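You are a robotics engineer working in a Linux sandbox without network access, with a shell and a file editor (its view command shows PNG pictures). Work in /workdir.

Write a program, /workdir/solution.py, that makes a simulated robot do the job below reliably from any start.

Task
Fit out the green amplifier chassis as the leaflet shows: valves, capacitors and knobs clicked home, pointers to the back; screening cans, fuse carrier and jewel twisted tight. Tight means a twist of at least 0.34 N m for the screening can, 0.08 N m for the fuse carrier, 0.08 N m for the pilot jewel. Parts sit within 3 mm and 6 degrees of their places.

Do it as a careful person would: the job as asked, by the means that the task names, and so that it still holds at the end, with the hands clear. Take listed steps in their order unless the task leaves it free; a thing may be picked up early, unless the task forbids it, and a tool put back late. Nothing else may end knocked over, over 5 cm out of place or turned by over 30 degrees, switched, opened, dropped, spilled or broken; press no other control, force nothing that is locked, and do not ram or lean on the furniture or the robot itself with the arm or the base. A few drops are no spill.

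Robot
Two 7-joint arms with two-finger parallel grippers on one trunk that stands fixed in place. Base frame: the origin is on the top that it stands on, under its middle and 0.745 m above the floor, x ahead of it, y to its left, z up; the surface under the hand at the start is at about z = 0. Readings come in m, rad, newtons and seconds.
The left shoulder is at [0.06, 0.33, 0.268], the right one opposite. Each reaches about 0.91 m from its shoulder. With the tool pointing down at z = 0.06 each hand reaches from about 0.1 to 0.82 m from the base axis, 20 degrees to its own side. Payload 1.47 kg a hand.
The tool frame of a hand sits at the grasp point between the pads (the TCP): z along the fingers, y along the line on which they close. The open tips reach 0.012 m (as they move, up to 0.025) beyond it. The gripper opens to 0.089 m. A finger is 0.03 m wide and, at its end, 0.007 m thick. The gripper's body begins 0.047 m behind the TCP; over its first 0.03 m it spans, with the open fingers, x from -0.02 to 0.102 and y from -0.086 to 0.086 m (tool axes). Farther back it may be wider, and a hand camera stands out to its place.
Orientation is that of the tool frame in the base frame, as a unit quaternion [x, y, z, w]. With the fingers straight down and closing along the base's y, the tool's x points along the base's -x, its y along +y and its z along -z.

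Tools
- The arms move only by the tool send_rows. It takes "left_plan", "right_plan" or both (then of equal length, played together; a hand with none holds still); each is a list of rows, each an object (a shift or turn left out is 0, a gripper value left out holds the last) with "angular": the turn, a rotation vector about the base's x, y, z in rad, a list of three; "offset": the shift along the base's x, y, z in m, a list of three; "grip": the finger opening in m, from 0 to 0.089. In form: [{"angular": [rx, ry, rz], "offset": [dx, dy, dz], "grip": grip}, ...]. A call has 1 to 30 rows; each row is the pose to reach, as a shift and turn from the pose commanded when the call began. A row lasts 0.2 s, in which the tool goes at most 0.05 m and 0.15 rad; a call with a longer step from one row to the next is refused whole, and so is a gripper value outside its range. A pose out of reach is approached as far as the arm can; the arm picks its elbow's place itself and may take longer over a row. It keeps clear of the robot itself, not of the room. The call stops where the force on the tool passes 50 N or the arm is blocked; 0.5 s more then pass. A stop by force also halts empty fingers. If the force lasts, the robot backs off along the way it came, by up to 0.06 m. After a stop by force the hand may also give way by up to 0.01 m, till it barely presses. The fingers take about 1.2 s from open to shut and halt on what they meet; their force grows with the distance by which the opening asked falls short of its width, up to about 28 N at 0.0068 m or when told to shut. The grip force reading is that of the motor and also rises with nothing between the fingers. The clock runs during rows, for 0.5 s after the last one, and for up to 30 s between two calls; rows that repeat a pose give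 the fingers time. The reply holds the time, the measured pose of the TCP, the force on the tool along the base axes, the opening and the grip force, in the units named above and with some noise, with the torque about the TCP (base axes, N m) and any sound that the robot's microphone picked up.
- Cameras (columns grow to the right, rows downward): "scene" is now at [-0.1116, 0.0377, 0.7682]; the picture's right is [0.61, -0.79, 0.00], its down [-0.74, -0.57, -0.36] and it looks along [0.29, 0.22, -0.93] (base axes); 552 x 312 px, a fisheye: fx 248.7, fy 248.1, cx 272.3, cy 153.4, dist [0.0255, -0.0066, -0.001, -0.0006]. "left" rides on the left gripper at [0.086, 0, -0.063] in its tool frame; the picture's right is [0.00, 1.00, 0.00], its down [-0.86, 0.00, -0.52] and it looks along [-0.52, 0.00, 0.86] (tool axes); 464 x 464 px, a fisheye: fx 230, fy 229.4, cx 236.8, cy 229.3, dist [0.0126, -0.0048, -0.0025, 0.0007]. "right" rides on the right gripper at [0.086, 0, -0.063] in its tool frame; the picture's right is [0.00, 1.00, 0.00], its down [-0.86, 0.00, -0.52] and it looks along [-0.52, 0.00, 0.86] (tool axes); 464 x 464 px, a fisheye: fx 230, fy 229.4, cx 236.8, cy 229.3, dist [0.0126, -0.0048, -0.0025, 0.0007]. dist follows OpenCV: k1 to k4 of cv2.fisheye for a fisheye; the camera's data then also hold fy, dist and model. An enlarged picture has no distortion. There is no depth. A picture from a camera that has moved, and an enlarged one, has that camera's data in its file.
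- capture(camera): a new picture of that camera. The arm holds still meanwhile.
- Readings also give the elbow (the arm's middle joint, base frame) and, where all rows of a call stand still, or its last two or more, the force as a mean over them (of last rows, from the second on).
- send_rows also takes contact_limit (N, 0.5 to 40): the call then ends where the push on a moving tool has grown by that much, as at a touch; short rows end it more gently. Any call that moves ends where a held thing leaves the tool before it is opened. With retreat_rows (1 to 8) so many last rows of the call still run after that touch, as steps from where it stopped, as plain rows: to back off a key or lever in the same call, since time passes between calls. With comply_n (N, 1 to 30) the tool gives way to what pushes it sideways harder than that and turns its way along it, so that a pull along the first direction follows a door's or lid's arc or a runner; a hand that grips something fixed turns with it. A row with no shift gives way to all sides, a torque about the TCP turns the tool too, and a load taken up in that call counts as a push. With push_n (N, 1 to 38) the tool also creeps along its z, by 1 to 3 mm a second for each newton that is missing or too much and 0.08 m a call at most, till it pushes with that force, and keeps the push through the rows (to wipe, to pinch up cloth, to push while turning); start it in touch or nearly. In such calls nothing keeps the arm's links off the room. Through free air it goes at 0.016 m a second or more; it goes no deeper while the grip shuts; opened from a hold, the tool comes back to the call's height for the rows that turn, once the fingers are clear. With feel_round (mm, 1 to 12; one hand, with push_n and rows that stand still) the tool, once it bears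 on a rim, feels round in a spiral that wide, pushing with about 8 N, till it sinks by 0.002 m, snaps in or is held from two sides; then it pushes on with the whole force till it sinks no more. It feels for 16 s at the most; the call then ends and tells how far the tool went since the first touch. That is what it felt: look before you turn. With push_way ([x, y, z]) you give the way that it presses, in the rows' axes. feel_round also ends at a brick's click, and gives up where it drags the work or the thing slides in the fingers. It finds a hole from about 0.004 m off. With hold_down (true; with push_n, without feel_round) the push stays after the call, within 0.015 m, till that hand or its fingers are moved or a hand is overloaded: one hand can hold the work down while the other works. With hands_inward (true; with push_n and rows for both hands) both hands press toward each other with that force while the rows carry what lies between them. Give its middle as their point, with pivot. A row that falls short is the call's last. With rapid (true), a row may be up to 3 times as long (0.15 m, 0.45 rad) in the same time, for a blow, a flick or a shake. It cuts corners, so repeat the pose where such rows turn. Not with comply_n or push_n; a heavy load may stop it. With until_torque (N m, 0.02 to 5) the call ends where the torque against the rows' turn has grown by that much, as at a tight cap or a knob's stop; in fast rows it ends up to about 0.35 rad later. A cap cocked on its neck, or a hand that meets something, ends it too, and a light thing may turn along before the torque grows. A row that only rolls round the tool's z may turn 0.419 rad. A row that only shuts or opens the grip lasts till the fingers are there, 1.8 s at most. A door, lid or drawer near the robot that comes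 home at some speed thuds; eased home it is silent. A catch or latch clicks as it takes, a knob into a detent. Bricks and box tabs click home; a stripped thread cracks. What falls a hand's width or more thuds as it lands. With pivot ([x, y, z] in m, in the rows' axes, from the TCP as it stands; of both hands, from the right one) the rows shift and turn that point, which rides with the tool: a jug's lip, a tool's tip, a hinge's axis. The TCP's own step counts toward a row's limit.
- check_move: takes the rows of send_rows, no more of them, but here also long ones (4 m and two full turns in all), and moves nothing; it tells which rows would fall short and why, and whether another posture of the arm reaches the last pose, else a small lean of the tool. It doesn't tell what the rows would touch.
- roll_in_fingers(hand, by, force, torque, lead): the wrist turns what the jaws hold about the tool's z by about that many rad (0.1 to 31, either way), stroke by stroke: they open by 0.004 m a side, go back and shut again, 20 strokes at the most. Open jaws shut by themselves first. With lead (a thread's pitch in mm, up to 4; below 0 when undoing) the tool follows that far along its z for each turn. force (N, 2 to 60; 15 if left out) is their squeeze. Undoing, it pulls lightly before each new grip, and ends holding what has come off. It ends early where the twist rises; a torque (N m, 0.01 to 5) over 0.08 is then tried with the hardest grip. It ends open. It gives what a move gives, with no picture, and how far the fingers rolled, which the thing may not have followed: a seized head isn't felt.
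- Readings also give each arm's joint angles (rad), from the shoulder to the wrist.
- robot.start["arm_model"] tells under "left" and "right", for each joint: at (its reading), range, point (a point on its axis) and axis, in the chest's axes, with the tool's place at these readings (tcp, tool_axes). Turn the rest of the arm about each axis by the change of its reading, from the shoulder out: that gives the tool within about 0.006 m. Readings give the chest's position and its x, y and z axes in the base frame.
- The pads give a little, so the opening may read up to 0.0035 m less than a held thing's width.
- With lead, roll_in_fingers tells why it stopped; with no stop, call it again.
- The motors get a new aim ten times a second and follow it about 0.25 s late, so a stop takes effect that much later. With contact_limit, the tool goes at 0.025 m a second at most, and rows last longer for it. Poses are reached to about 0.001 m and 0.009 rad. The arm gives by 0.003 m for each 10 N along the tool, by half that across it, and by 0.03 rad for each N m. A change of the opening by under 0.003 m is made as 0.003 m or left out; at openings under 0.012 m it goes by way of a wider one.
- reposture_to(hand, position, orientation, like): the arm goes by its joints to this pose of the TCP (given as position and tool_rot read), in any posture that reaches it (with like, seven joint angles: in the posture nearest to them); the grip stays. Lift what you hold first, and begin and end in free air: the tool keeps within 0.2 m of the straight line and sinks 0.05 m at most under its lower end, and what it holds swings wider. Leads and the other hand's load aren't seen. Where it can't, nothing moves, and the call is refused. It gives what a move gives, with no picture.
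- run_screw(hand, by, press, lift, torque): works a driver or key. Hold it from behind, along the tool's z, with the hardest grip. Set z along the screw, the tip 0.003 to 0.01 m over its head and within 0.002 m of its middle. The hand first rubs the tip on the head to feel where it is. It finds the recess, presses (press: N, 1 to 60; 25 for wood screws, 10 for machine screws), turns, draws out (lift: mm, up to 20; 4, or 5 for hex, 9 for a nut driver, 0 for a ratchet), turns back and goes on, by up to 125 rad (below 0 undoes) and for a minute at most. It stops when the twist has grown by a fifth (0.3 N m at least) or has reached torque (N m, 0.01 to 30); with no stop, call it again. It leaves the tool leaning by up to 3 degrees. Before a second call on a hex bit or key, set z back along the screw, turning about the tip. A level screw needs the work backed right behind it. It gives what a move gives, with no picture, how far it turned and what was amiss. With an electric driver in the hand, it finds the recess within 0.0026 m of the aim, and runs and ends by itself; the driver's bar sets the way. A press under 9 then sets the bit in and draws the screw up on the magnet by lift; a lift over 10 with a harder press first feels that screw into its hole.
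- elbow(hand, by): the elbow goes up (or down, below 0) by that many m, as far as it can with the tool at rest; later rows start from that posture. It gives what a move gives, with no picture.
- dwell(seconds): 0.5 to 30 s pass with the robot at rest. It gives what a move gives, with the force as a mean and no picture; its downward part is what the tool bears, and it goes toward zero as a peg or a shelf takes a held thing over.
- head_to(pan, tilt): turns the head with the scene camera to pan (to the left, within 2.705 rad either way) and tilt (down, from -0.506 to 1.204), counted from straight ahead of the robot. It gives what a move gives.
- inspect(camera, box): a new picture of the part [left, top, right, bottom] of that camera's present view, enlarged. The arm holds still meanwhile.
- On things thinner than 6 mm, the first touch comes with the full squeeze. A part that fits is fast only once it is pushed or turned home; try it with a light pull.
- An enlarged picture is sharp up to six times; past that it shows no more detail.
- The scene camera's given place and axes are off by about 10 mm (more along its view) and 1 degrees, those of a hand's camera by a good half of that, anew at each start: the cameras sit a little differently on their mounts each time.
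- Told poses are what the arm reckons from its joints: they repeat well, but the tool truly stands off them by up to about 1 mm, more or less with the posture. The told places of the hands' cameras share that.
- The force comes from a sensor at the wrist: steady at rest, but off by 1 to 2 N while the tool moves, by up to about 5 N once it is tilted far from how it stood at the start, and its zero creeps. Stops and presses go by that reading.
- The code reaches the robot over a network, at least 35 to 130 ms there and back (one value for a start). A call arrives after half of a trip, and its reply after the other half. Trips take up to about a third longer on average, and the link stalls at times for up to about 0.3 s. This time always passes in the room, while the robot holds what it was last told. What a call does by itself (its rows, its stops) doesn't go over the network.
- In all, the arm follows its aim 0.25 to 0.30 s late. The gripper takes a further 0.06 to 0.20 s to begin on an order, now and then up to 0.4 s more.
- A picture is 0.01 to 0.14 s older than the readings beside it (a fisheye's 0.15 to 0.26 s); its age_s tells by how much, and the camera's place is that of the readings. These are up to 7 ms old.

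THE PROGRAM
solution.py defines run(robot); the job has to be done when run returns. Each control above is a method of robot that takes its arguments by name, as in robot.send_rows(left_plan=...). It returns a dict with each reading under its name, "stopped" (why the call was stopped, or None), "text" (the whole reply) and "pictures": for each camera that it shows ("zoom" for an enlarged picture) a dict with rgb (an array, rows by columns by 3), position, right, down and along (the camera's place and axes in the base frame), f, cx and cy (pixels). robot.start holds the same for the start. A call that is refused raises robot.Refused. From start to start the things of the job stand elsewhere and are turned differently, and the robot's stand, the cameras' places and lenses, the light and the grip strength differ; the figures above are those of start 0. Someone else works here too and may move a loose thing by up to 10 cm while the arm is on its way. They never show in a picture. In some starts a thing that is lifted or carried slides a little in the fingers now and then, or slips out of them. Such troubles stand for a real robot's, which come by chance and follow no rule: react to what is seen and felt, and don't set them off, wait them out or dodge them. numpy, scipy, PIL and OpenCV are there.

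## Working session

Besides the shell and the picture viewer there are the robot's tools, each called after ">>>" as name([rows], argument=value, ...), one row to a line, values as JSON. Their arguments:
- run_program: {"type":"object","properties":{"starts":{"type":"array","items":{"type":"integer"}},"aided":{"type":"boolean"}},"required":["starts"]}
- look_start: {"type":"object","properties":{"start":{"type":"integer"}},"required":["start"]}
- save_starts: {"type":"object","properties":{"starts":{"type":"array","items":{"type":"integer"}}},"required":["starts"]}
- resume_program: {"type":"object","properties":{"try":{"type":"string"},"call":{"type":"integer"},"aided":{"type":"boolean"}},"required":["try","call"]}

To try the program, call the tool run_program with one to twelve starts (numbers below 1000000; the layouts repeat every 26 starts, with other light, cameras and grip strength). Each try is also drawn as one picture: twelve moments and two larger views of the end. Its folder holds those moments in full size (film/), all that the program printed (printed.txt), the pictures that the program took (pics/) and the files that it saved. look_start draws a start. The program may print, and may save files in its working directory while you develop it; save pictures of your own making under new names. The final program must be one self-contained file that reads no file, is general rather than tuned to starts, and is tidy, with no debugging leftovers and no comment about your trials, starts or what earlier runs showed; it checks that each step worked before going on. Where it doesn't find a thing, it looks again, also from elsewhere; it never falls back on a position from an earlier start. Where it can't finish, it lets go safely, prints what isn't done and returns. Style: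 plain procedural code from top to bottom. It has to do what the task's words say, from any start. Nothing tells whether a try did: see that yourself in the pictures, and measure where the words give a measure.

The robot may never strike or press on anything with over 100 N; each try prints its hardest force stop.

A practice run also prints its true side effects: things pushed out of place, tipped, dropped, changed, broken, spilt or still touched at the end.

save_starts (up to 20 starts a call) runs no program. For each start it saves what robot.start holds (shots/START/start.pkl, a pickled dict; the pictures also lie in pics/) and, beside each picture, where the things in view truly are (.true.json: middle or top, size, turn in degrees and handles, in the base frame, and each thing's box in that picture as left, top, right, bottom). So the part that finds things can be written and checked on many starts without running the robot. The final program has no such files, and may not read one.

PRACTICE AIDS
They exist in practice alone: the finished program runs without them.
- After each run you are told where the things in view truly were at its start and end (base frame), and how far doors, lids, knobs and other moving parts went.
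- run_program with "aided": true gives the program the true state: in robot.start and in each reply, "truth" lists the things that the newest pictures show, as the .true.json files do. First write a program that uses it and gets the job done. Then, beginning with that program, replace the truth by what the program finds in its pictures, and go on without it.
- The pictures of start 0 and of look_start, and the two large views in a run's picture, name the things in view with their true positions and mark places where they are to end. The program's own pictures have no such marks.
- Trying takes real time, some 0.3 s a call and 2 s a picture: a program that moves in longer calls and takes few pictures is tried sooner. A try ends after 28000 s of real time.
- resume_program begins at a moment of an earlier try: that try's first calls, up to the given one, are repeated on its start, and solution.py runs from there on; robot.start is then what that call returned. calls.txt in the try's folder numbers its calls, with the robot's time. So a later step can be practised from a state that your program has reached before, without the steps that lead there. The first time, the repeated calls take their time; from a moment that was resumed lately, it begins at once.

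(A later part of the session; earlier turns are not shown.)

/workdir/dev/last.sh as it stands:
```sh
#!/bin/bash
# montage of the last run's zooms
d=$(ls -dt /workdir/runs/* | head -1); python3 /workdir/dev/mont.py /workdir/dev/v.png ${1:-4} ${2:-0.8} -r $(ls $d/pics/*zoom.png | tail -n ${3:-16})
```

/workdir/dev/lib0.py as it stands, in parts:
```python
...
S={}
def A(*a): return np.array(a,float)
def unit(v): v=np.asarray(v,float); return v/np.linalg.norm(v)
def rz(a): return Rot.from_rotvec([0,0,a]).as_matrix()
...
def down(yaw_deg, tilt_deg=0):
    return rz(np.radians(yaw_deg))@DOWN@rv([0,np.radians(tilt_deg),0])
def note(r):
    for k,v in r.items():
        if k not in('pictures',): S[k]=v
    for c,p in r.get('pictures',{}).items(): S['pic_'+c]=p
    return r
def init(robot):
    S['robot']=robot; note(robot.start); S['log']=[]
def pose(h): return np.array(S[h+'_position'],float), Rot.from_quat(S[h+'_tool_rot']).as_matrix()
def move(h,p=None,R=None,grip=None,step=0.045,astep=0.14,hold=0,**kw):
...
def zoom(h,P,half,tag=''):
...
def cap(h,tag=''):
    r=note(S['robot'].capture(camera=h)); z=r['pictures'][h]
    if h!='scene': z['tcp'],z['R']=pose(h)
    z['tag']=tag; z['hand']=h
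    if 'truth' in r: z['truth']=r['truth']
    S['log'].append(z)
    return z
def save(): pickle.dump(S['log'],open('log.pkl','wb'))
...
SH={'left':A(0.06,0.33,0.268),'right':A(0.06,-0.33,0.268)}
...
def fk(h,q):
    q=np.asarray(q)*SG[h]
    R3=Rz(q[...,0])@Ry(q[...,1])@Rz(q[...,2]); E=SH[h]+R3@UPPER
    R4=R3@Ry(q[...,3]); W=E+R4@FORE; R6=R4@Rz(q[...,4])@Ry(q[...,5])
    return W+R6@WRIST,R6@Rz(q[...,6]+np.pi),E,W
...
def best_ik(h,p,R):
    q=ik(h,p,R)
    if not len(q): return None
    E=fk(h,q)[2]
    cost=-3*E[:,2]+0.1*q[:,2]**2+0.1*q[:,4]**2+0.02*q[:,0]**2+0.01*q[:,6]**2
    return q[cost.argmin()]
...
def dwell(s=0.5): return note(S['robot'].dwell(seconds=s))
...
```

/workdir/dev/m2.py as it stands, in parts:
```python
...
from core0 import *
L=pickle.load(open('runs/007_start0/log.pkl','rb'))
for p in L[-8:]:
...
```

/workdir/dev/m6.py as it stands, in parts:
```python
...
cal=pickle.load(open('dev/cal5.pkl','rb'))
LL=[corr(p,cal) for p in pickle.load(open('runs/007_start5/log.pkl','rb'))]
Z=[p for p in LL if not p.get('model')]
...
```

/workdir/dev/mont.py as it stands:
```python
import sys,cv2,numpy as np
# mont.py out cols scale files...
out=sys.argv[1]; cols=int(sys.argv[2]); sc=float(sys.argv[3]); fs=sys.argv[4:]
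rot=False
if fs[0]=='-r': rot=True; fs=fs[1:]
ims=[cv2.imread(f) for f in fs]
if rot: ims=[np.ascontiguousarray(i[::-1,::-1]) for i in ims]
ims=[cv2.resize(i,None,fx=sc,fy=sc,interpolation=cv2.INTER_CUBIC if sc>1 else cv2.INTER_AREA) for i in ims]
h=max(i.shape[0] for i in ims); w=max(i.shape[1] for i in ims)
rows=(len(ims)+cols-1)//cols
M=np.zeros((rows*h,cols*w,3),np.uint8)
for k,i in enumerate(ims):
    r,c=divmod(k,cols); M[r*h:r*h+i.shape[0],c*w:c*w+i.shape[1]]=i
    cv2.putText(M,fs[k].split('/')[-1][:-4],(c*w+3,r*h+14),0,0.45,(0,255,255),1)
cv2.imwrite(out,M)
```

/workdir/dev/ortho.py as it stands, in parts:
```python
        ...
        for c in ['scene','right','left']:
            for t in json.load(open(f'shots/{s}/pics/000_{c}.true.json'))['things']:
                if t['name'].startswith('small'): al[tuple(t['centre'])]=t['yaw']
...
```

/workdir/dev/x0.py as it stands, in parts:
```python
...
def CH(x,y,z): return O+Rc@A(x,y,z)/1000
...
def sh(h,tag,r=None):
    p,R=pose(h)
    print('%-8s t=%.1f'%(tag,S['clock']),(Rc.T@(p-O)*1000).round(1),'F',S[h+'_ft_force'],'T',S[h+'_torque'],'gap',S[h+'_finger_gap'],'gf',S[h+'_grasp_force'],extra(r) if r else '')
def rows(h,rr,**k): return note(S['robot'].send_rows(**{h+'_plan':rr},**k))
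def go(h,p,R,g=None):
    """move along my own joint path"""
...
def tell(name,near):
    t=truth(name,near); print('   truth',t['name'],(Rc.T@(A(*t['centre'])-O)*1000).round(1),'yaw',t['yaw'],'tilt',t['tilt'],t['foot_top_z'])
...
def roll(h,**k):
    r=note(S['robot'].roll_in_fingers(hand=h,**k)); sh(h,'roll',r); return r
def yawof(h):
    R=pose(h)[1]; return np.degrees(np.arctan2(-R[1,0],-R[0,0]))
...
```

>>> run_program(starts=[8], aided=true)

```text
start 8: the program ran to its end; ended at 239 s after 121 calls; force stops 0; side effects: lv shield1 is still touched; picture: runs/015_start8/film.png
truly, at the start (base frame, m): brown-footed valve middle [0.741, 0.455, 0.028], turned 50.0 degrees; black-footed valve middle [0.5, 0.552, 0.022], turned 84.0 degrees; black-footed valve middle [0.372, 0.481, 0.016], turned -17.0 degrees; small glass valve middle [0.66, 0.361, 0.049], turned -135.0 degrees; screening can middle [0.424, -0.008, 0.015], turned -27.0 degrees; small glass valve middle [0.61, 0.411, 0.049], turned -135.0 degrees; screening can middle [0.296, 0.097, 0.047], turned -135.0 degrees; small glass valve middle [0.561, 0.46, 0.049], turned -135.0 degrees; screening can middle [0.153, 0.233, 0.015], turned 139.0 degrees; tall can capacitor middle [0.676, 0.516, 0.03], turned -129.0 degrees; tall can capacitor middle [0.872, 0.594, 0.018], turned 67.0 degrees; pointer knob middle [0.327, 0.049, 0.023], turned 40.0 degrees; pointer knob middle [0.322, -0.004, 0.023], turned -131.0 degrees; pointer knob middle [0.181, 0.026, 0.023], turned -39.0 degrees; pointer knob middle [0.124, 0.177, 0.011], turned 108.0 degrees; fuse carrier middle [0.105, 0.09, 0.024], turned 73.0 degrees
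truly, at the end (base frame, m): brown-footed valve middle [0.741, 0.455, 0.028], turned 50.0 degrees; black-footed valve middle [0.5, 0.552, 0.022], turned 84.0 degrees; black-footed valve middle [0.372, 0.481, 0.016], turned -17.0 degrees; small glass valve middle [0.66, 0.361, 0.049], turned -135.0 degrees; screening can middle [0.424, -0.008, 0.015], turned -27.0 degrees; small glass valve middle [0.39, 0.195, 0.098], turned -135.0 degrees; screening can middle [0.39, 0.195, 0.099], turned -45.0 degrees; small glass valve middle [0.561, 0.46, 0.049], turned -135.0 degrees; screening can middle [0.153, 0.233, 0.015], turned 139.0 degrees; tall can capacitor middle [0.676, 0.516, 0.03], turned -129.0 degrees; tall can capacitor middle [0.872, 0.594, 0.018], turned 67.0 degrees; pointer knob middle [0.327, 0.049, 0.023], turned 40.0 degrees; pointer knob middle [0.322, -0.004, 0.023], turned -131.0 degrees; pointer knob middle [0.181, 0.026, 0.023], turned -39.0 degrees; pointer knob middle [0.124, 0.177, 0.011], turned 108.0 degrees; fuse carrier middle [0.106, 0.09, 0.024], turned 73.0 degrees
] yaw 45.0 tilt 0 [0.067, 0.136]
0.10 yaw 39.2 z 136.4 [-2.1, -2.2, 2.6] [-0.03, -0.12, 0.02] 0.0293 
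0.20 yaw 33.2 z 136.2 [-2.7, -1.2, 4.6] [-0.03, -0.04, 0.02] 0.0293 
0.30 yaw 27.5 z 136.0 [-5.2, -1.0, 5.6] [-0.16, -0.05, 0.03] 0.0293 
0.40 yaw 21.7 z 135.7 [-4.0, 0.4, 4.0] [-0.09, 0.0, 0.0] 0.0293 
0.50 yaw 16.0 z 135.5 [-5.2, 0.9, 4.3] [-0.13, -0.16, 0.03] 0.0293 
0.60 yaw 10.6 z 135.4 [-2.5, 0.6, 3.2] [-0.06, -0.09, 0.03] 0.0293 
0.70 yaw 4.6 z 135.2 [-2.5, 1.6, 3.3] [-0.13, -0.12, 0.03] 0.0293 
0.80 yaw -1.3 z 135.0 [-2.6, 0.7, 3.2] [-0.1, -0.11, 0.03] 0.0293 
0.90 yaw -6.7 z 134.8 [-3.4, 1.7, 5.5] [-0.12, -0.07, 0.03] 0.0293 
1.00 yaw -12.6 z 134.6 [-3.4, 1.7, 5.5] [-0.05, -0.08, 0.03] 0.0293 
1.10 yaw -18.2 z 134.4 [-3.4, 3.0, 4.1] [-0.08, -0.14, 0.03] 0.0293 
1.20 yaw -23.9 z 134.2 [-4.7, 4.1, 6.7] [-0.03, -0.1, 0.08] 0.0293 
1.30 yaw -29.3 z 134.1 [-3.1, 3.1, 3.6] [-0.12, -0.13, 0.09] 0.0293 
1.40 yaw -35.2 z 133.9 [-3.9, 3.0, 4.3] [-0.07, -0.15, 0.13] 0.0293 
   truth screening can [84.8 -7.8 99. ] yaw -34.0 tilt 0 [0.065, 0.134]
0.03 yaw -36.8 z 133.8 [-2.9, 2.9, 4.8] [-0.06, -0.1, 0.14] 0.0293 
0.06 yaw -38.5 z 133.7 [-3.2, 3.4, 4.7] [-0.1, -0.12, 0.15] 0.0293 
0.09 yaw -40.3 z 133.6 [-2.9, 3.1, 4.6] [0.04, -0.14, 0.15] 0.0293 
0.12 yaw -41.9 z 133.6 [-3.0, 3.6, 4.4] [-0.05, -0.07, 0.17] 0.0293 
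0.15 yaw -43.8 z 133.6 [-3.0, 3.5, 4.1] [-0.05, -0.13, 0.17] 0.0293 
0.18 yaw -45.6 z 133.5 [-2.4, 3.2, 4.3] [-0.06, -0.11, 0.15] 0.0293 
0.21 yaw -47.2 z 133.4 [-3.0, 4.2, 4.7] [-0.03, -0.11, 0.17] 0.0293 
0.24 yaw -48.9 z 133.3 [-2.0, 3.5, 4.7] [-0.05, -0.04, 0.19] 0.0293 
0.27 yaw -50.8 z 133.3 [0.5, 1.3, 3.1] [-0.12, -0.07, 0.18] 0.0289 
0.30 yaw -52.6 z 133.2 [-1.3, 1.1, 3.8] [-0.16, -0.09, 0.15] 0.0289 
0.33 yaw -54.0 z 133.2 [0.9, 1.6, 3.0] [-0.15, -0.11, 0.16] 0.0289 
0.36 yaw -55.9 z 133.1 [-1.3, 1.5, 3.2] [-0.16, -0.09, 0.09] 0.0289 
0.39 yaw -57.5 z 133.1 [-0.1, 2.7, 3.0] [-0.07, -0.19, 0.13] 0.0283 
0.42 yaw -59.1 z 133.1 [-1.1, 1.1, 3.6] [-0.15, -0.13, 0.32] 0.0283 
0.45 yaw -60.7 z 133.1 [-1.5, 2.2, 4.2] [-0.1, -0.15, 0.31] 0.0279 
0.48 yaw -62.0 z 133.1 [-1.9, 2.7, 4.2] [-0.1, -0.04, 0.43] 0.0283 
0.51 yaw -63.9 z 133.0 [1.4, 1.6, 0.6] [-0.02, -0.16, 0.47] 0.0283 
0.54 yaw -65.4 z 133.0 [0.7, 4.1, 1.0] [-0.03, -0.19, 0.42] 0.0289 
0.57 yaw -67.3 z 133.0 [0.8, 4.4, 1.2] [-0.06, -0.19, 0.34] 0.0289 
0.60 yaw -69.1 z 132.8 [0.9, 4.4, 0.6] [-0.04, -0.14, 0.33] 0.0289 
   truth screening can [84.8 -7.8 99. ] yaw -45.0 tilt 0 [0.064, 0.133]
```

```bash
cd /workdir; head -42 runs/015_start8/printed.txt; dev/last.sh 4 0.7 12
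```

```text
[ 0.3284 -0.0663  0.033 ]
grip     t=12.5 [313.7 132.7  41.8] F [0.2, 0.5, 0.4] T [-0.07, 0.02, 0.0] gap 0.0179 gf 27.8 
grip     t=18.3 [313.1 133.6  41.9] F [-0.2, 0.2, 0.2] T [-0.04, -0.03, 0.0] gap 0.0179 gf 27.4 
over     t=29.5 [-73.4 -61.4 115.2] F [-0.2, 2.4, 2.7] T [0.1, 0.01, 0.01] gap 0.0175 gf 27.4 
push3    t=31.8 [-73.6 -62.9 111.8] F [-0.8, 2.2, 1.4] T [0.03, 0.03, 0.01] gap 0.0175 gf 27.8 
push6    t=33.9 [-73.6 -63.1 111.7] F [-0.1, -1.1, 5.8] T [-0.01, 0.02, 0.01] gap 0.0175 gf 28.2 
roll     t=54.0 [-74.1 -61.9 110.5] F [-0.4, 0.3, 0.3] T [-0.05, -0.06, 0.0] gap 0.026 gf 0.1 fingers rolled: 7.994 | strokes: 3
36.834550587252394
roll     t=91.8 [-73.5 -61.6 108.3] F [-0.5, 0.1, 0.2] T [-0.03, -0.08, 0.0] gap 0.0264 gf 0.0 fingers rolled: 7.994 | strokes: 4
118.24937366536136
roll     t=116.7 [-73.4 -61.9 107.5] F [-0.4, 0.0, 0.0] T [-0.01, -0.06, 0.0] gap 0.0268 gf 0.0 fingers rolled: 2.478 | strokes: 4 | stopped: the twist at the wrist rose to the torque asked for
-161.471656136234
0.03 yaw -162.8 z 107.3 [-0.4, 0.0, 0.2] [-0.02, -0.05, 0.12] 0.0185 
0.06 yaw -164.8 z 107.3 [-0.2, 0.0, 0.2] [-0.02, -0.03, 0.12] 0.0185 
0.09 yaw -166.1 z 107.3 [-0.5, -0.1, 0.4] [-0.01, -0.07, 0.12] 0.0185 
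0.12 yaw -168.1 z 107.3 [-0.4, 0.0, 0.2] [-0.02, -0.07, 0.13] 0.0185 
0.15 yaw -169.8 z 107.3 [-0.6, 0.1, 0.2] [-0.05, -0.09, 0.14] 0.0185 
0.18 yaw -171.4 z 107.3 [-0.7, 0.1, 0.1] [-0.04, -0.11, 0.14] 0.0185 
0.21 yaw -172.8 z 107.3 [-0.6, 0.3, 0.3] [-0.1, -0.09, 0.21] 0.0185 
0.24 yaw -174.7 z 107.5 [-0.5, 0.2, 0.0] [-0.08, -0.08, 0.2] 0.0185 
0.27 yaw -176.4 z 107.6 [-0.5, 0.1, 0.7] [-0.04, -0.06, 0.17] 0.0179 
0.30 yaw -178.2 z 107.8 [-0.6, 0.3, 0.5] [-0.08, -0.07, 0.16] 0.0179 
0.33 yaw -179.9 z 107.9 [-0.6, 0.4, 0.5] [-0.09, -0.07, 0.14] 0.0179 
0.36 yaw 178.3 z 108.0 [-0.5, 0.3, 0.5] [-0.08, -0.06, 0.13] 0.0179 
0.39 yaw 176.6 z 108.1 [-1.3, -0.1, 2.8] [-0.01, -0.01, 0.14] 0.0175 
0.42 yaw 175.0 z 108.2 [-1.7, 0.2, 3.0] [-0.08, -0.08, 0.17] 0.0175 
0.45 yaw 173.2 z 108.3 [-1.8, -0.1, 2.6] [-0.06, -0.09, 0.19] 0.0175 
0.48 yaw 171.6 z 108.4 [-1.5, 0.0, 2.7] [-0.07, -0.06, 0.21] 0.0175 
0.51 yaw 170.0 z 108.5 [-1.4, 0.2, 2.7] [-0.12, -0.04, 0.24] 0.0175 
0.54 yaw 168.3 z 108.2 [-1.6, -0.2, 2.6] [-0.07, -0.05, 0.24] 0.0175 
0.57 yaw 166.6 z 108.3 [-1.8, -0.2, 2.8] [-0.08, -0.08, 0.24] 0.0175 
0.60 yaw 164.7 z 108.4 [-2.0, -0.1, 2.6] [-0.08, -0.12, 0.23] 0.0175 
grip     t=153.6 [-223.    -5.2   80.2] F [-0.7, 0.4, 0.2] T [-0.06, -0.11, 0.01] gap 0.0208 gf 27.8 
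over     t=159.3 [ 85.2  -7.8 138.5] F [-0.8, 0.6, 0.1] T [-0.09, -0.11, 0.01] gap 0.0208 gf 27.8 
push4    t=161.5 [ 84.3  -7.9 135.5] F [-1.1, 1.8, 4.7] T [-0.05, -0.09, 0.01] gap 0.0208 gf 28.2 
push12   t=163.7 [ 84.6  -7.8 133.6] F [0.0, 0.1, 9.1] T [-0.11, -0.18, 0.02] gap 0.0208 gf 27.9 
push22   t=165.9 [ 84.4  -8.3 128.9] F [0.8, 0.4, 18.9] T [-0.21, -0.24, 0.0] gap 0.0208 gf 27.6 heard: snap
   truth small glass valve [84.8 -7.8 98. ] yaw -135.0 tilt 0 [0.07, 0.126]
grip     t=173.8 [221.4  -5.1  80.6] F [-0.7, 0.3, -0.1] T [-0.06, -0.1, 0.01] gap 0.0293 gf 27.9 
grip     t=179.3 [220.2  -4.7  81.4] F [-0.4, 0.3, 0.1] T [-0.08, -0.09, 0.0] gap 0.0293 gf 27.9 
   truth screening can [222.  -5. 166.] yaw -135.0 tilt 0 [0.131, 0.201]
over     t=189.6 [ 85.2  -8.3 197.7] F [-0.8, 0.5, -0.1] T [-0.08, -0.12, 0.01] gap 0.0293 gf 28.4 
```

View /workdir/dev/v.png

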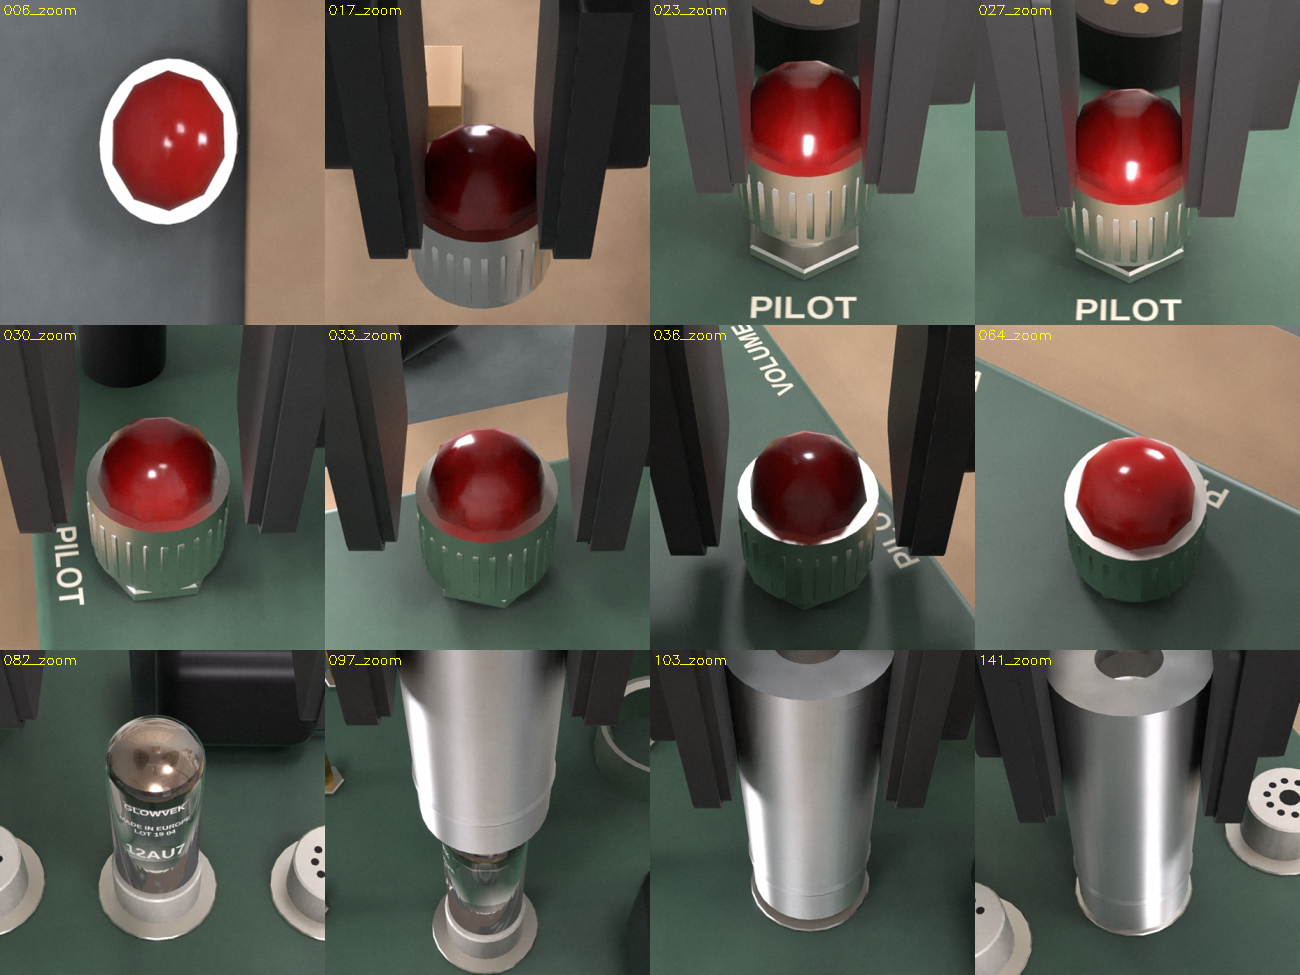

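```bash
cd /workdir; sed -n 43,50p runs/015_start8/printed.txt; sed -n 88,100p runs/015_start8/calls.txt; cat > dev/e11.py <<'EOF'
def run(robot):
    init(robot); h='left'; T=CH(85,-8,0)
    sh(h,'start'); print(yawof(h))
    r=rows(h,[dict(angular=[0,0,-0.1*(i+1)]) for i in range(20)],push_n=5,until_torque=0.15); sh(h,'turn',r); print(yawof(h))
    zoom(h,T+A(0,0,0.09),0.035,'in'); tell('screen',T)
    for tq in (0.25,0.36,0.45,0.6,0.8,1.2):
        r=roll(h,by=1.0,torque=tq,force=40); print(tq,yawof(h))
        zoom(h,T+A(0,0,0.09),0.035,'in'); tell('screen',T)
        if 'crack' in r['text']: break
EOF
cat dev/lib0.py dev/x0.py dev/e11.py > solution.py
```

```text
   truth screening can [ 83.4  -7.8 163. ] yaw 45.0 tilt 1 [0.128, 0.198]
push3    t=191.8 [ 85.4  -8.1 187.9] F [-0.8, 0.3, 0.0] T [-0.06, -0.11, 0.01] gap 0.0293 gf 28.0 
push3    t=194.0 [ 85.1  -8.4 178.4] F [-0.9, 0.9, 0.1] T [-0.14, -0.14, 0.01] gap 0.0293 gf 27.8 
push6    t=196.2 [ 85.1  -8.1 159.3] F [-0.9, 0.4, 0.0] T [-0.06, -0.14, 0.01] gap 0.0293 gf 28.0 
push10   t=198.4 [ 85.9  -7.8 136.5] F [-7.0, 1.3, 14.5] T [0.04, 0.08, -0.01] gap 0.0293 gf 27.7 
   truth screening can [ 84.8  -7.8 102. ] yaw 45.0 tilt 0 [0.067, 0.136]
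0.10 yaw 39.2 z 136.4 [-2.1, -2.2, 2.6] [-0.03, -0.12, 0.02] 0.0293 
0.20 yaw 33.2 z 136.2 [-2.7, -1.2, 4.6] [-0.03, -0.04, 0.02] 0.0293 
88 200.8 s send_rows
89 202.0 s send_rows
90 203.2 s send_rows
91 204.4 s send_rows
92 205.6 s send_rows
93 206.8 s send_rows
94 208.2 s send_rows
95 209.4 s send_rows
96 210.6 s send_rows
97 211.8 s send_rows
98 213.0 s send_rows
99 214.2 s send_rows
100 215.3 s send_rows
```

```bash
cd /workdir; sed -n 80,89p runs/015_start8/calls.txt
```

```text
80 189.6 s dwell
81 189.6 s inspect
82 191.8 s send_rows
83 194.0 s send_rows
84 196.2 s send_rows
85 198.4 s send_rows
86 198.4 s inspect
87 199.6 s send_rows
88 200.8 s send_rows
89 202.0 s send_rows
```

>>> resume_program(try="015_start8", call=85, aided=true)

```text
start 8: the program ran to its end; ended at 299 s after 14 calls; force stops 0; side effects: none; picture: runs/016_start8/film.png
truly, at the start (base frame, m): brown-footed valve middle [0.741, 0.455, 0.028], turned 50.0 degrees; black-footed valve middle [0.5, 0.552, 0.022], turned 84.0 degrees; black-footed valve middle [0.372, 0.481, 0.016], turned -17.0 degrees; small glass valve middle [0.66, 0.361, 0.049], turned -135.0 degrees; screening can middle [0.424, -0.008, 0.015], turned -27.0 degrees; small glass valve middle [0.61, 0.411, 0.049], turned -135.0 degrees; screening can middle [0.296, 0.097, 0.047], turned -135.0 degrees; small glass valve middle [0.561, 0.46, 0.049], turned -135.0 degrees; screening can middle [0.153, 0.233, 0.015], turned 139.0 degrees; tall can capacitor middle [0.676, 0.516, 0.03], turned -129.0 degrees; tall can capacitor middle [0.872, 0.594, 0.018], turned 67.0 degrees; pointer knob middle [0.327, 0.049, 0.023], turned 40.0 degrees; pointer knob middle [0.322, -0.004, 0.023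], turned -131.0 degrees; pointer knob middle [0.181, 0.026, 0.023], turned -39.0 degrees; pointer knob middle [0.124, 0.177, 0.011], turned 108.0 degrees; fuse carrier middle [0.105, 0.09, 0.024], turned 73.0 degrees
truly, at the end (base frame, m): brown-footed valve middle [0.741, 0.455, 0.028], turned 50.0 degrees; black-footed valve middle [0.499, 0.553, 0.022], turned 84.0 degrees; black-footed valve middle [0.372, 0.481, 0.016], turned -17.0 degrees; small glass valve middle [0.66, 0.361, 0.049], turned -135.0 degrees; screening can middle [0.424, -0.008, 0.015], turned -27.0 degrees; small glass valve middle [0.39, 0.195, 0.098], turned -135.0 degrees; screening can middle [0.39, 0.195, 0.099], turned -45.0 degrees; small glass valve middle [0.561, 0.46, 0.049], turned -135.0 degrees; screening can middle [0.153, 0.233, 0.015], turned 139.0 degrees; tall can capacitor middle [0.676, 0.516, 0.03], turned -129.0 degrees; tall can capacitor middle [0.872, 0.594, 0.018], turned 67.0 degrees; pointer knob middle [0.327, 0.049, 0.023], turned 40.0 degrees; pointer knob middle [0.322, -0.004, 0.023], turned -131.0 degrees; pointer knob middle [0.181, 0.026, 0.023], turned -39.0 degrees; pointer knob middle [0.124, 0.177, 0.011], turned 108.0 degrees; fuse carrier middle [0.105, 0.09, 0.024], turned 73.0 degrees
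start    t=198.4 [ 86.   -7.8 136.4] F [-7.0, 1.3, 14.5] T [0.04, 0.08, -0.01] gap 0.0293 gf 27.5 
44.517360292817926
turn     t=202.0 [ 84.7  -9.3 133.9] F [-0.7, 0.3, 0.9] T [-0.08, -0.14, -0.14] gap 0.0293 gf 27.6 stopped in row 15 (left hand): the torque grew by the amount asked; the commanded pose is now the measured one
-35.02210499838714
   truth screening can [84.8 -7.8 99. ] yaw -34.0 tilt 0 [0.065, 0.134]
roll     t=222.4 [ 85.5  -8.8 133.7] F [-0.9, 0.4, 0.4] T [-0.06, -0.13, 0.01] gap 0.0436 gf 0.0 fingers rolled: 0.017 | strokes: 2 | stopped: the twist at the wrist rose to the torque asked for
0.25 5.158315605431599
   truth screening can [84.8 -7.8 99. ] yaw -41.0 tilt 0 [0.064, 0.133]
roll     t=235.7 [ 85.1  -8.7 133.6] F [-0.9, 0.5, 0.0] T [-0.08, -0.15, 0.01] gap 0.0428 gf 0.1 fingers rolled: 0.017 | strokes: 2 | stopped: the twist at the wrist rose to the torque asked for
0.36 -5.043836046646295
   truth screening can [84.8 -7.8 99. ] yaw -43.0 tilt 0 [0.064, 0.133]
roll     t=252.6 [ 84.8  -8.3 133.8] F [-0.8, 0.6, 0.4] T [-0.09, -0.12, 0.01] gap 0.0436 gf 0.0 fingers rolled: 0.681 | strokes: 2 | stopped: the twist at the wrist rose to the torque asked for
0.45 -1.1458785410545587
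   truth screening can [84.8 -7.8 99. ] yaw -44.0 tilt 0 [0.064, 0.133]
roll     t=268.2 [ 84.5  -8.1 133.8] F [-0.9, 0.6, -0.1] T [-0.1, -0.14, 0.01] gap 0.0428 gf 0.0 fingers rolled: 0.995 | strokes: 2
0.6 3.0932174977063305
   truth screening can [84.8 -7.8 99. ] yaw -45.0 tilt 0 [0.064, 0.133]
roll     t=283.9 [ 84.8  -8.3 133.9] F [-1.1, 0.5, 0.4] T [-0.07, -0.17, 0.01] gap 0.0428 gf 0.1 fingers rolled: 0.995 | strokes: 2
0.8 6.881103556700373
   truth screening can [84.8 -7.8 99. ] yaw -45.0 tilt 0 [0.064, 0.133]
roll     t=298.6 [ 84.5  -7.9 133.7] F [-1.1, 1.0, 0.7] T [-0.15, -0.17, 0.01] gap 0.0432 gf 0.3 fingers rolled: 0.995 | strokes: 2
1.2 11.364428485407831
   truth screening can [84.8 -7.8 99. ] yaw -45.0 tilt 0 [0.064, 0.133]
```

```bash
cd /workdir; ls runs/006_start0/pics | grep png | tr '\n' ' '; python3 dev/mont.py dev/v.png 5 0.6 $(ls runs/006_start0/pics/*zoom.png | head -25)
```

```text
000_left.png 000_right.png 000_scene.png 004_zoom.png 006_zoom.png 008_zoom.png 011_zoom.png 013_zoom.png 016_zoom.png 018_zoom.png 020_zoom.png 025_zoom.png 027_zoom.png 030_zoom.png 032_zoom.png 035_zoom.png 037_zoom.png 039_zoom.png 041_zoom.png 
```

View /workdir/dev/v.png

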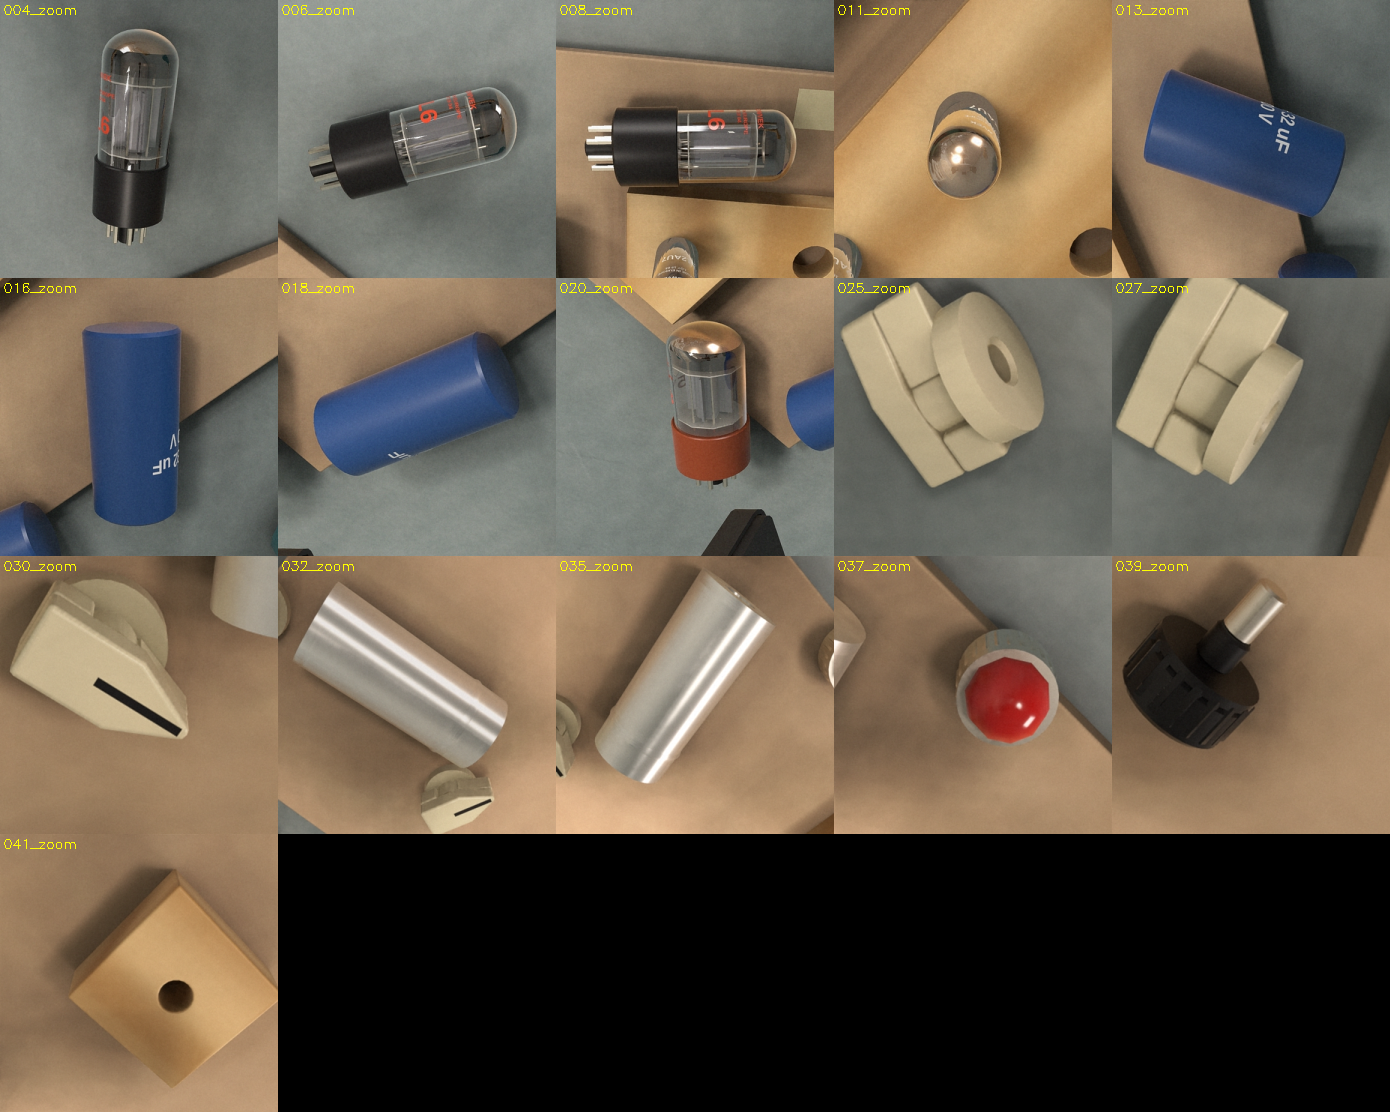

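```bash
cd /workdir; cat > /tmp/el.py <<'EOF'
import sys; sys.path.insert(0,'dev')
from lib0 import *
import json
for f in ['runs/007_start0','runs/012_start10','runs/015_start8']:
    L=pickle.load(open(f+'/log.pkl','rb')); last=None
    for p in L[::2]:
        if 'joints' not in p or p['hand']!='left': continue
        q=np.array(p['joints'])
        if last is not None and np.abs(q-last).max()<0.3: continue
        last=q
        P,R,E,W=fk('left',q); d=unit(W-SH['left']); e=E-SH['left']; e-=d*(e@d); u=unit(A(0,0,1)-d*d[2]); s=np.cross(u,d)
        b=best_ik('left',p['tcp'],p['R'])
        print(p['tcp'].round(2),'tilt %.0f'%np.degrees(np.arccos(-p['R'][2,2])),q.round(2),'swivel %.0f'%np.degrees(np.arctan2(e@s,e@u)),None if b is None else b.round(2))
Rc=rz(np.radians(-135)); im=np.full((760,1200,3),255,np.uint8)
col={'bla':(0,0,0),'bro':(0,0,200),'fus':(100,100,100),'poi':(0,200,200),'scr':(0,160,0),'tal':(255,0,0),'sma':(200,0,200),'pil':(0,0,255)}
def U(x,y): return (int(x+620),int(380-y))
for s in range(26):
    O=A(0.4555,0.2494,0)+(0.0355*A(1,1,0) if s==2 else 0); al={}
    for c in ['scene','right','left']:
        for t in json.load(open(f'shots/{s}/pics/000_{c}.true.json'))['things']: al[tuple(t['centre'])]=t
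    for t in al.values():
        c=Rc.T@(A(*t['centre'])-O)*1000; a=np.radians(t['yaw']+90+135); h=t['size'][2]*500*np.sin(np.radians(t['tilt']))
        cv2.line(im,U(c[0]-h*np.cos(a),c[1]-h*np.sin(a)),U(c[0]+h*np.cos(a),c[1]+h*np.sin(a)),col[t['name'][:3]],2); cv2.circle(im,U(*c[:2]),4,col[t['name'][:3]],-1)
for b in [(-160,-85,160,85),(-405,-162,398,113)]: cv2.rectangle(im,U(*b[:2]),U(*b[2:]),(0,100,0),1)
O=A(0.4555,0.2494,0)
for P,r in ((A(0.06,0.33,0),63),(A(0,0,0),45),(A(0.06,0.33,0),720)): cv2.circle(im,U(*(Rc.T@(P-O)*1000)[:2]),r,(0,0,0),1)
for x in range(-600,600,100): cv2.putText(im,str(x),U(x,-370),0,0.4,(0,0,0))
for y in range(-300,400,100): cv2.putText(im,str(y),U(-615,y),0,0.4,(0,0,0))
cv2.imwrite('dev/v.png',im)
EOF
python3 /tmp/el.py
```

```text
[0.46 0.23 0.2 ] tilt 0 [-0.72 -0.24  0.92  2.27  0.22  1.02  2.43] swivel -12 [ 0.36 -0.14 -0.11  2.28 -0.01  1.    2.62]
[0.44 0.23 0.2 ] tilt 0 [-0.4  -0.3   0.63  2.37  0.2   1.01  0.88] swivel -12 [ 0.15 -0.24  0.11  2.38  0.03  1.    1.03]
[0.43 0.25 0.2 ] tilt 0 [-0.23 -0.29  0.42  2.39  0.13  1.01 -0.5 ] swivel -8 [ 0.05 -0.26  0.15  2.39  0.04  1.01 -0.43]
[0.47 0.26 0.2 ] tilt 20 [-0.36  0.04  0.39  2.07  0.25  1.28  0.72] swivel 1 [ 0.3   0.04 -0.27  2.07  0.27  1.29  0.7 ]
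[0.5  0.19 0.18] tilt 20 [-0.06  0.31  0.5   1.79 -0.26  1.42  2.88] swivel 9 [ 0.5   0.27 -0.14  1.8  -0.1   1.39  2.75]
[0.46 0.23 0.28] tilt 0 [-0.2  -0.23  0.41  2.11  0.09  1.24  2.52] swivel -7 [ 0.33 -0.21 -0.07  2.11 -0.02  1.24  2.62]
[0.31 0.09 0.12] tilt 0 [-0.21 -0.4   0.98  2.61  0.46  0.82  2.78] swivel -20 [ 0.15 -0.28  0.61  2.62  0.24  0.77  2.95]
[0.32 0.2  0.1 ] tilt 1 [-0.2  -0.52  0.72  2.83  0.49  0.77  2.44] swivel -20 [ 0.35 -0.42  0.12  2.85  0.07  0.69  2.75]
[0.52 0.24 0.15] tilt 0 [-0.3   0.09  0.51  2.17 -0.06  0.89  2.6 ] swivel 3 [ 0.3   0.08 -0.1   2.17  0.01  0.89  2.55]
[0.66 0.46 0.2 ] tilt 0 [-0.45  0.52  0.32  1.43 -0.17  1.21  2.24] swivel 9 [-0.24  0.51  0.03  1.44 -0.02  1.2   2.15]
[0.5  0.3  0.16] tilt 0 [-0.36 -0.02  0.42  2.25  0.    0.91  2.03] swivel -0 [-0.63 -0.02  0.69  2.25  0.01  0.9   2.02]
[ 0.17 -0.12  0.17] tilt 0 [ 0.36  0.1   0.98  2.15 -0.1   0.94  2.18] swivel 5 [ 1.52  0.06 -0.2   2.15  0.02  0.94  2.09]
[0.46 0.35 0.11] tilt 0 [-1.76  0.22  1.73  2.44 -0.33  0.76  2.57] swivel 13 [ 0.51 -0.04 -0.55  2.45 -0.04  0.72  2.35]
[ 0.25 -0.13  0.17] tilt 0 [ 0.1   0.34  1.17  2.03 -0.37  1.01  2.24] swivel 19 [ 0.81  0.16  0.39  2.05 -0.07  0.95  2.02]
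[ 0.33 -0.07  0.2 ] tilt 0 [-0.39  0.56  1.56  2.02 -0.6   1.18  0.64] swivel 35 [ 1.33  0.06 -0.36  2.06  0.03  1.03  0.17]
[0.46 0.35 0.11] tilt 0 [-1.25 -0.1   1.21  2.45  0.14  0.74  2.21] swivel -6 [-0.63 -0.04  0.59  2.45  0.04  0.73  2.29]
[0.46 0.34 0.11] tilt 0 [-0.28 -0.03  0.24  2.45  0.02  0.71 -1.13] swivel -0 [ 0.66 -0.04 -0.7   2.45 -0.03  0.71 -1.09]
[0.46 0.35 0.17] tilt 1 [-0.2  -0.15  0.16  2.39  0.03  0.89 -0.34] swivel -2 [ 0.04 -0.15 -0.08  2.39 -0.02  0.89 -0.3 ]
[0.39 0.2  0.2 ] tilt 0 [ 0.86 -0.39 -0.44  2.48 -0.2   1.02 -1.81] swivel 11 [ 0.44 -0.35 -0.04  2.49 -0.02  1.   -1.96]
[0.39 0.2  0.13] tilt 1 [ 1.93 -1.37 -1.26  2.48 -1.22  1.61 -3.05] swivel 82 [ 0.21 -0.25  0.18  2.6   0.05  0.79  2.29]
```

View /workdir/dev/v.png

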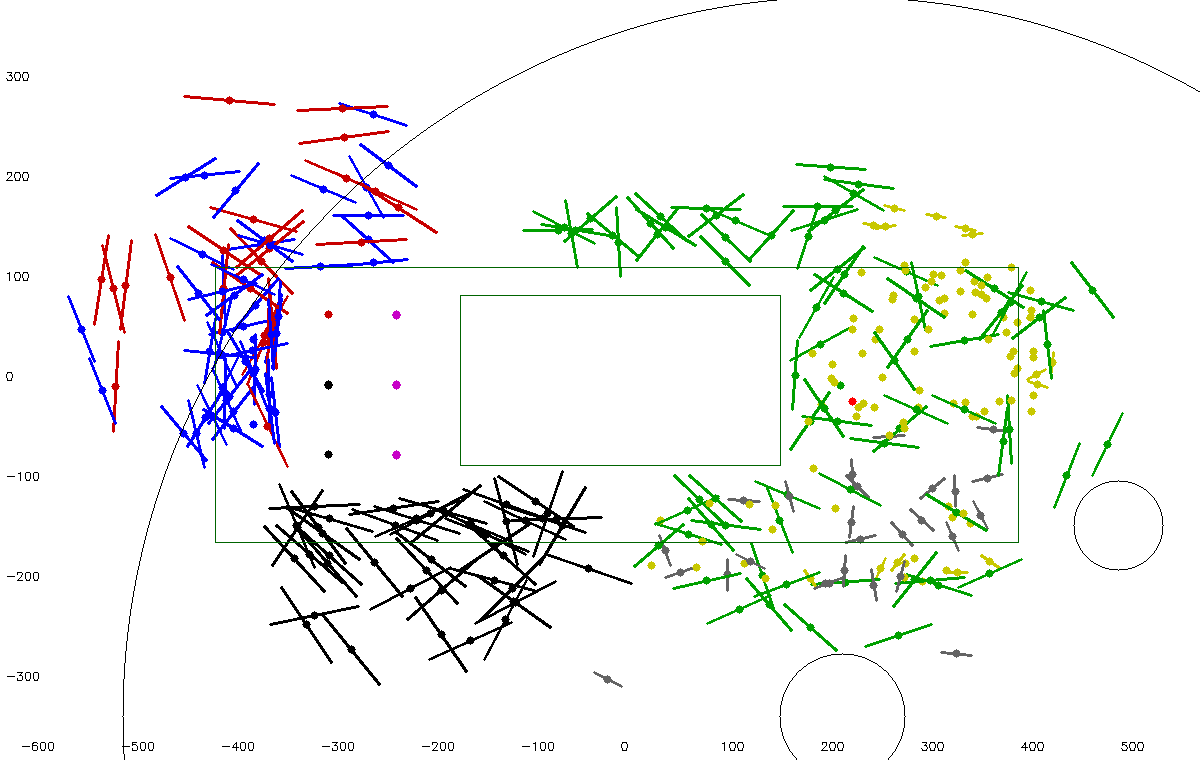

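```bash
cd /workdir; cat > /tmp/s.py <<'EOF'
import pickle,numpy as np
for s in range(0,26,2):
    st=pickle.load(open(f'shots/{s}/start.pkl','rb'))
    print(s,st['left_position'],st['left_tool_rot'],st['right_position'],st['right_tool_rot'],st.get('head pan, tilt'),np.round(st['pictures']['scene']['position'],3),st['right_joint angles'])
print(st.keys())
EOF
python3 /tmp/s.py
cat > dev/e12.py <<'EOF'
def chk(h,p,R,tag):
    p0,R0=pose(h); w=Rot.from_matrix(R@R0.T).as_rotvec()
    r=S['robot'].check_move(left_plan=[dict(offset=(p+A(0,0,0.2)-p0).tolist(),angular=w.tolist()),dict(offset=(p-p0).tolist(),angular=w.tolist())])
    print(tag,{k:v for k,v in r.items() if k not in('pictures','truth') and not k.startswith(('left','right','chest'))})
def run(robot):
    init(robot); h='left'
    move('right',A(0.22,-0.3,0.35)); move('right',A(0.05,-0.56,0.42),down(-100)); print(S['right_position'],S['right_joint angles'],S['right_elbow'])
    go(h,A(0.3,0.15,0.25),down(-45))
    for (x,y,yaw) in [(0.024,0.205,-90),(0.024,0.205,-140),(0.024,0.205,0),(0.078,0.233,-90),(0.078,0.233,-30),(0.153,0.233,-45),(0.181,0.325,0),(0.181,0.325,90),(0.181,0.325,180),(0.065,-0.05,0),(0.065,-0.05,180),(0.072,0.0,180)]:
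        chk(h,A(x,y,0.03),down(yaw+180),(x,y,yaw))
    for pan,tilt in ((-1.2,1.0),(-2.2,1.0),(0.3,0.7)):
        note(robot.head_to(pan=pan,tilt=tilt)); cap('scene')
    for P,yaw in (((0.2,0.05,0.3),-135),((0.2,0.05,0.3),-45),((0.2,0.1,0.3),45)):
        go(h,A(*P),down(yaw+180 if 0 else yaw)); dwell(); cap(h)
    go(h,A(0.25,0.1,0.2),down(-160,35)); dwell(); cap(h)
    save()
EOF
cat dev/lib0.py dev/x0.py dev/e12.py > solution.py
```

```text
0 [0.398, 0.3792, 0.3616] [0.0, 1.0, 0.0, 0.0] [0.4981, 0.0335, 0.2948] [0.0, 1.0, 0.0, 0.0] [0.661, 1.201] [-0.112  0.038  0.768] [0.51, 0.328, 0.227, 1.438, -0.073, 1.384, -2.403]
2 [0.3512, 0.474, 0.3854] [0.001, 1.0, 0.0, 0.001] [0.3878, 0.0558, 0.3542] [0.001, 1.0, 0.001, 0.0] [0.215, 1.182] [-0.098  0.014  0.769] [0.798, 0.101, 0.073, 1.559, -0.007, 1.48, -2.269]
4 [0.3407, 0.3595, 0.3661] [0.001, 1.0, -0.001, -0.001] [0.462, 0.0295, 0.3426] [0.0, 1.0, -0.001, 0.0] [-0.024, 1.094] [-0.09  -0.002  0.775] [0.62, 0.223, 0.131, 1.436, -0.03, 1.485, -2.393]
6 [0.3998, 0.5002, 0.2865] [0.0, 1.0, 0.001, -0.001] [0.3181, 0.0386, 0.383] [0.0, 1.0, 0.0, 0.0] [0.136, 0.869] [-0.074  0.012  0.793] [0.871, -0.08, 0.084, 1.686, 0.007, 1.536, -2.187]
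8 [0.3637, 0.5278, 0.3561] [0.0, 1.0, 0.0, 0.0] [0.3175, 0.0413, 0.3826] [0.0, 1.0, 0.0, 0.0] [0.281, 0.787] [-0.072  0.025  0.8  ] [0.878, -0.073, 0.082, 1.681, 0.005, 1.536, -2.183]
10 [0.428, 0.3931, 0.2839] [0.0, 1.0, 0.0, -0.001] [0.4625, -0.0094, 0.3746] [0.0, 1.0, 0.0, 0.0] [0.904, 1.133] [-0.118  0.053  0.772] [0.513, 0.148, 0.182, 1.442, -0.028, 1.553, -2.45]
12 [0.3403, 0.4044, 0.3598] [-0.001, 1.0, 0.0, 0.0] [0.3876, 0.0508, 0.3639] [0.0, 1.0, 0.0, -0.001] [-0.014, 0.784] [-0.068 -0.001  0.801] [0.773, 0.094, 0.093, 1.539, -0.007, 1.51, -2.276]
14 [0.3476, 0.4527, 0.3456] [0.0, 1.0, 0.0, 0.0] [0.463, -0.009, 0.2973] [0.002, 1.0, -0.001, 0.001] [0.719, 0.834] [-0.093  0.059  0.796] [0.469, 0.127, 0.22, 1.691, -0.03, 1.326, -2.443]
16 [0.4061, 0.4958, 0.2973] [-0.001, 1.0, 0.002, 0.0] [0.4618, 0.032, 0.3383] [0.0, 1.0, 0.0, 0.001] [0.661, 0.756] [-0.086  0.058  0.803] [0.6, 0.225, 0.155, 1.449, -0.035, 1.47, -2.384]
18 [0.3534, 0.4582, 0.349] [0.0, 1.0, 0.0, 0.001] [0.3905, 0.0283, 0.3814] [0.0, 1.0, 0.0, 0.0] [0.412, 1.086] [-0.095  0.029  0.776] [0.726, 0.051, 0.105, 1.541, -0.005, 1.548, -2.313]
20 [0.3217, 0.3939, 0.3839] [-0.001, 1.0, 0.0, 0.0] [0.3885, 0.05, 0.2848] [0.0, 1.0, 0.0, 0.0] [0.307, 0.733] [-0.07   0.029  0.805] [0.756, 0.08, 0.106, 1.782, -0.009, 1.279, -2.278]
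22 [0.4604, 0.4603, 0.3377] [0.0, 1.0, 0.0, 0.0] [0.4627, -0.0112, 0.3501] [-0.001, 1.0, 0.001, 0.001] [0.346, 0.66] [-0.067  0.033  0.812] [0.52, 0.127, 0.164, 1.541, -0.021, 1.473, -2.457]
24 [0.4478, 0.4668, 0.3041] [0.0, 1.0, 0.0, 0.0] [0.3899, 0.0338, 0.3539] [0.0, 1.0, 0.0, -0.001] [0.759, 1.201] [-0.116  0.042  0.768] [0.733, 0.049, 0.105, 1.623, -0.005, 1.47, -2.304]
dict_keys(['stopped', 'text', 'clock', 'left_position', 'left_tool_rot', 'left_ft_force', 'left_torque', 'left_finger_gap', 'left_grasp_force', 'left_joint angles', 'left_elbow', 'right_position', 'right_tool_rot', 'right_ft_force', 'right_torque', 'right_finger_gap', 'right_grasp_force', 'right_joint angles', 'right_elbow', 'chest position', 'chest axes', 'head pan, tilt', 'pictures', 'arm_model'])
```

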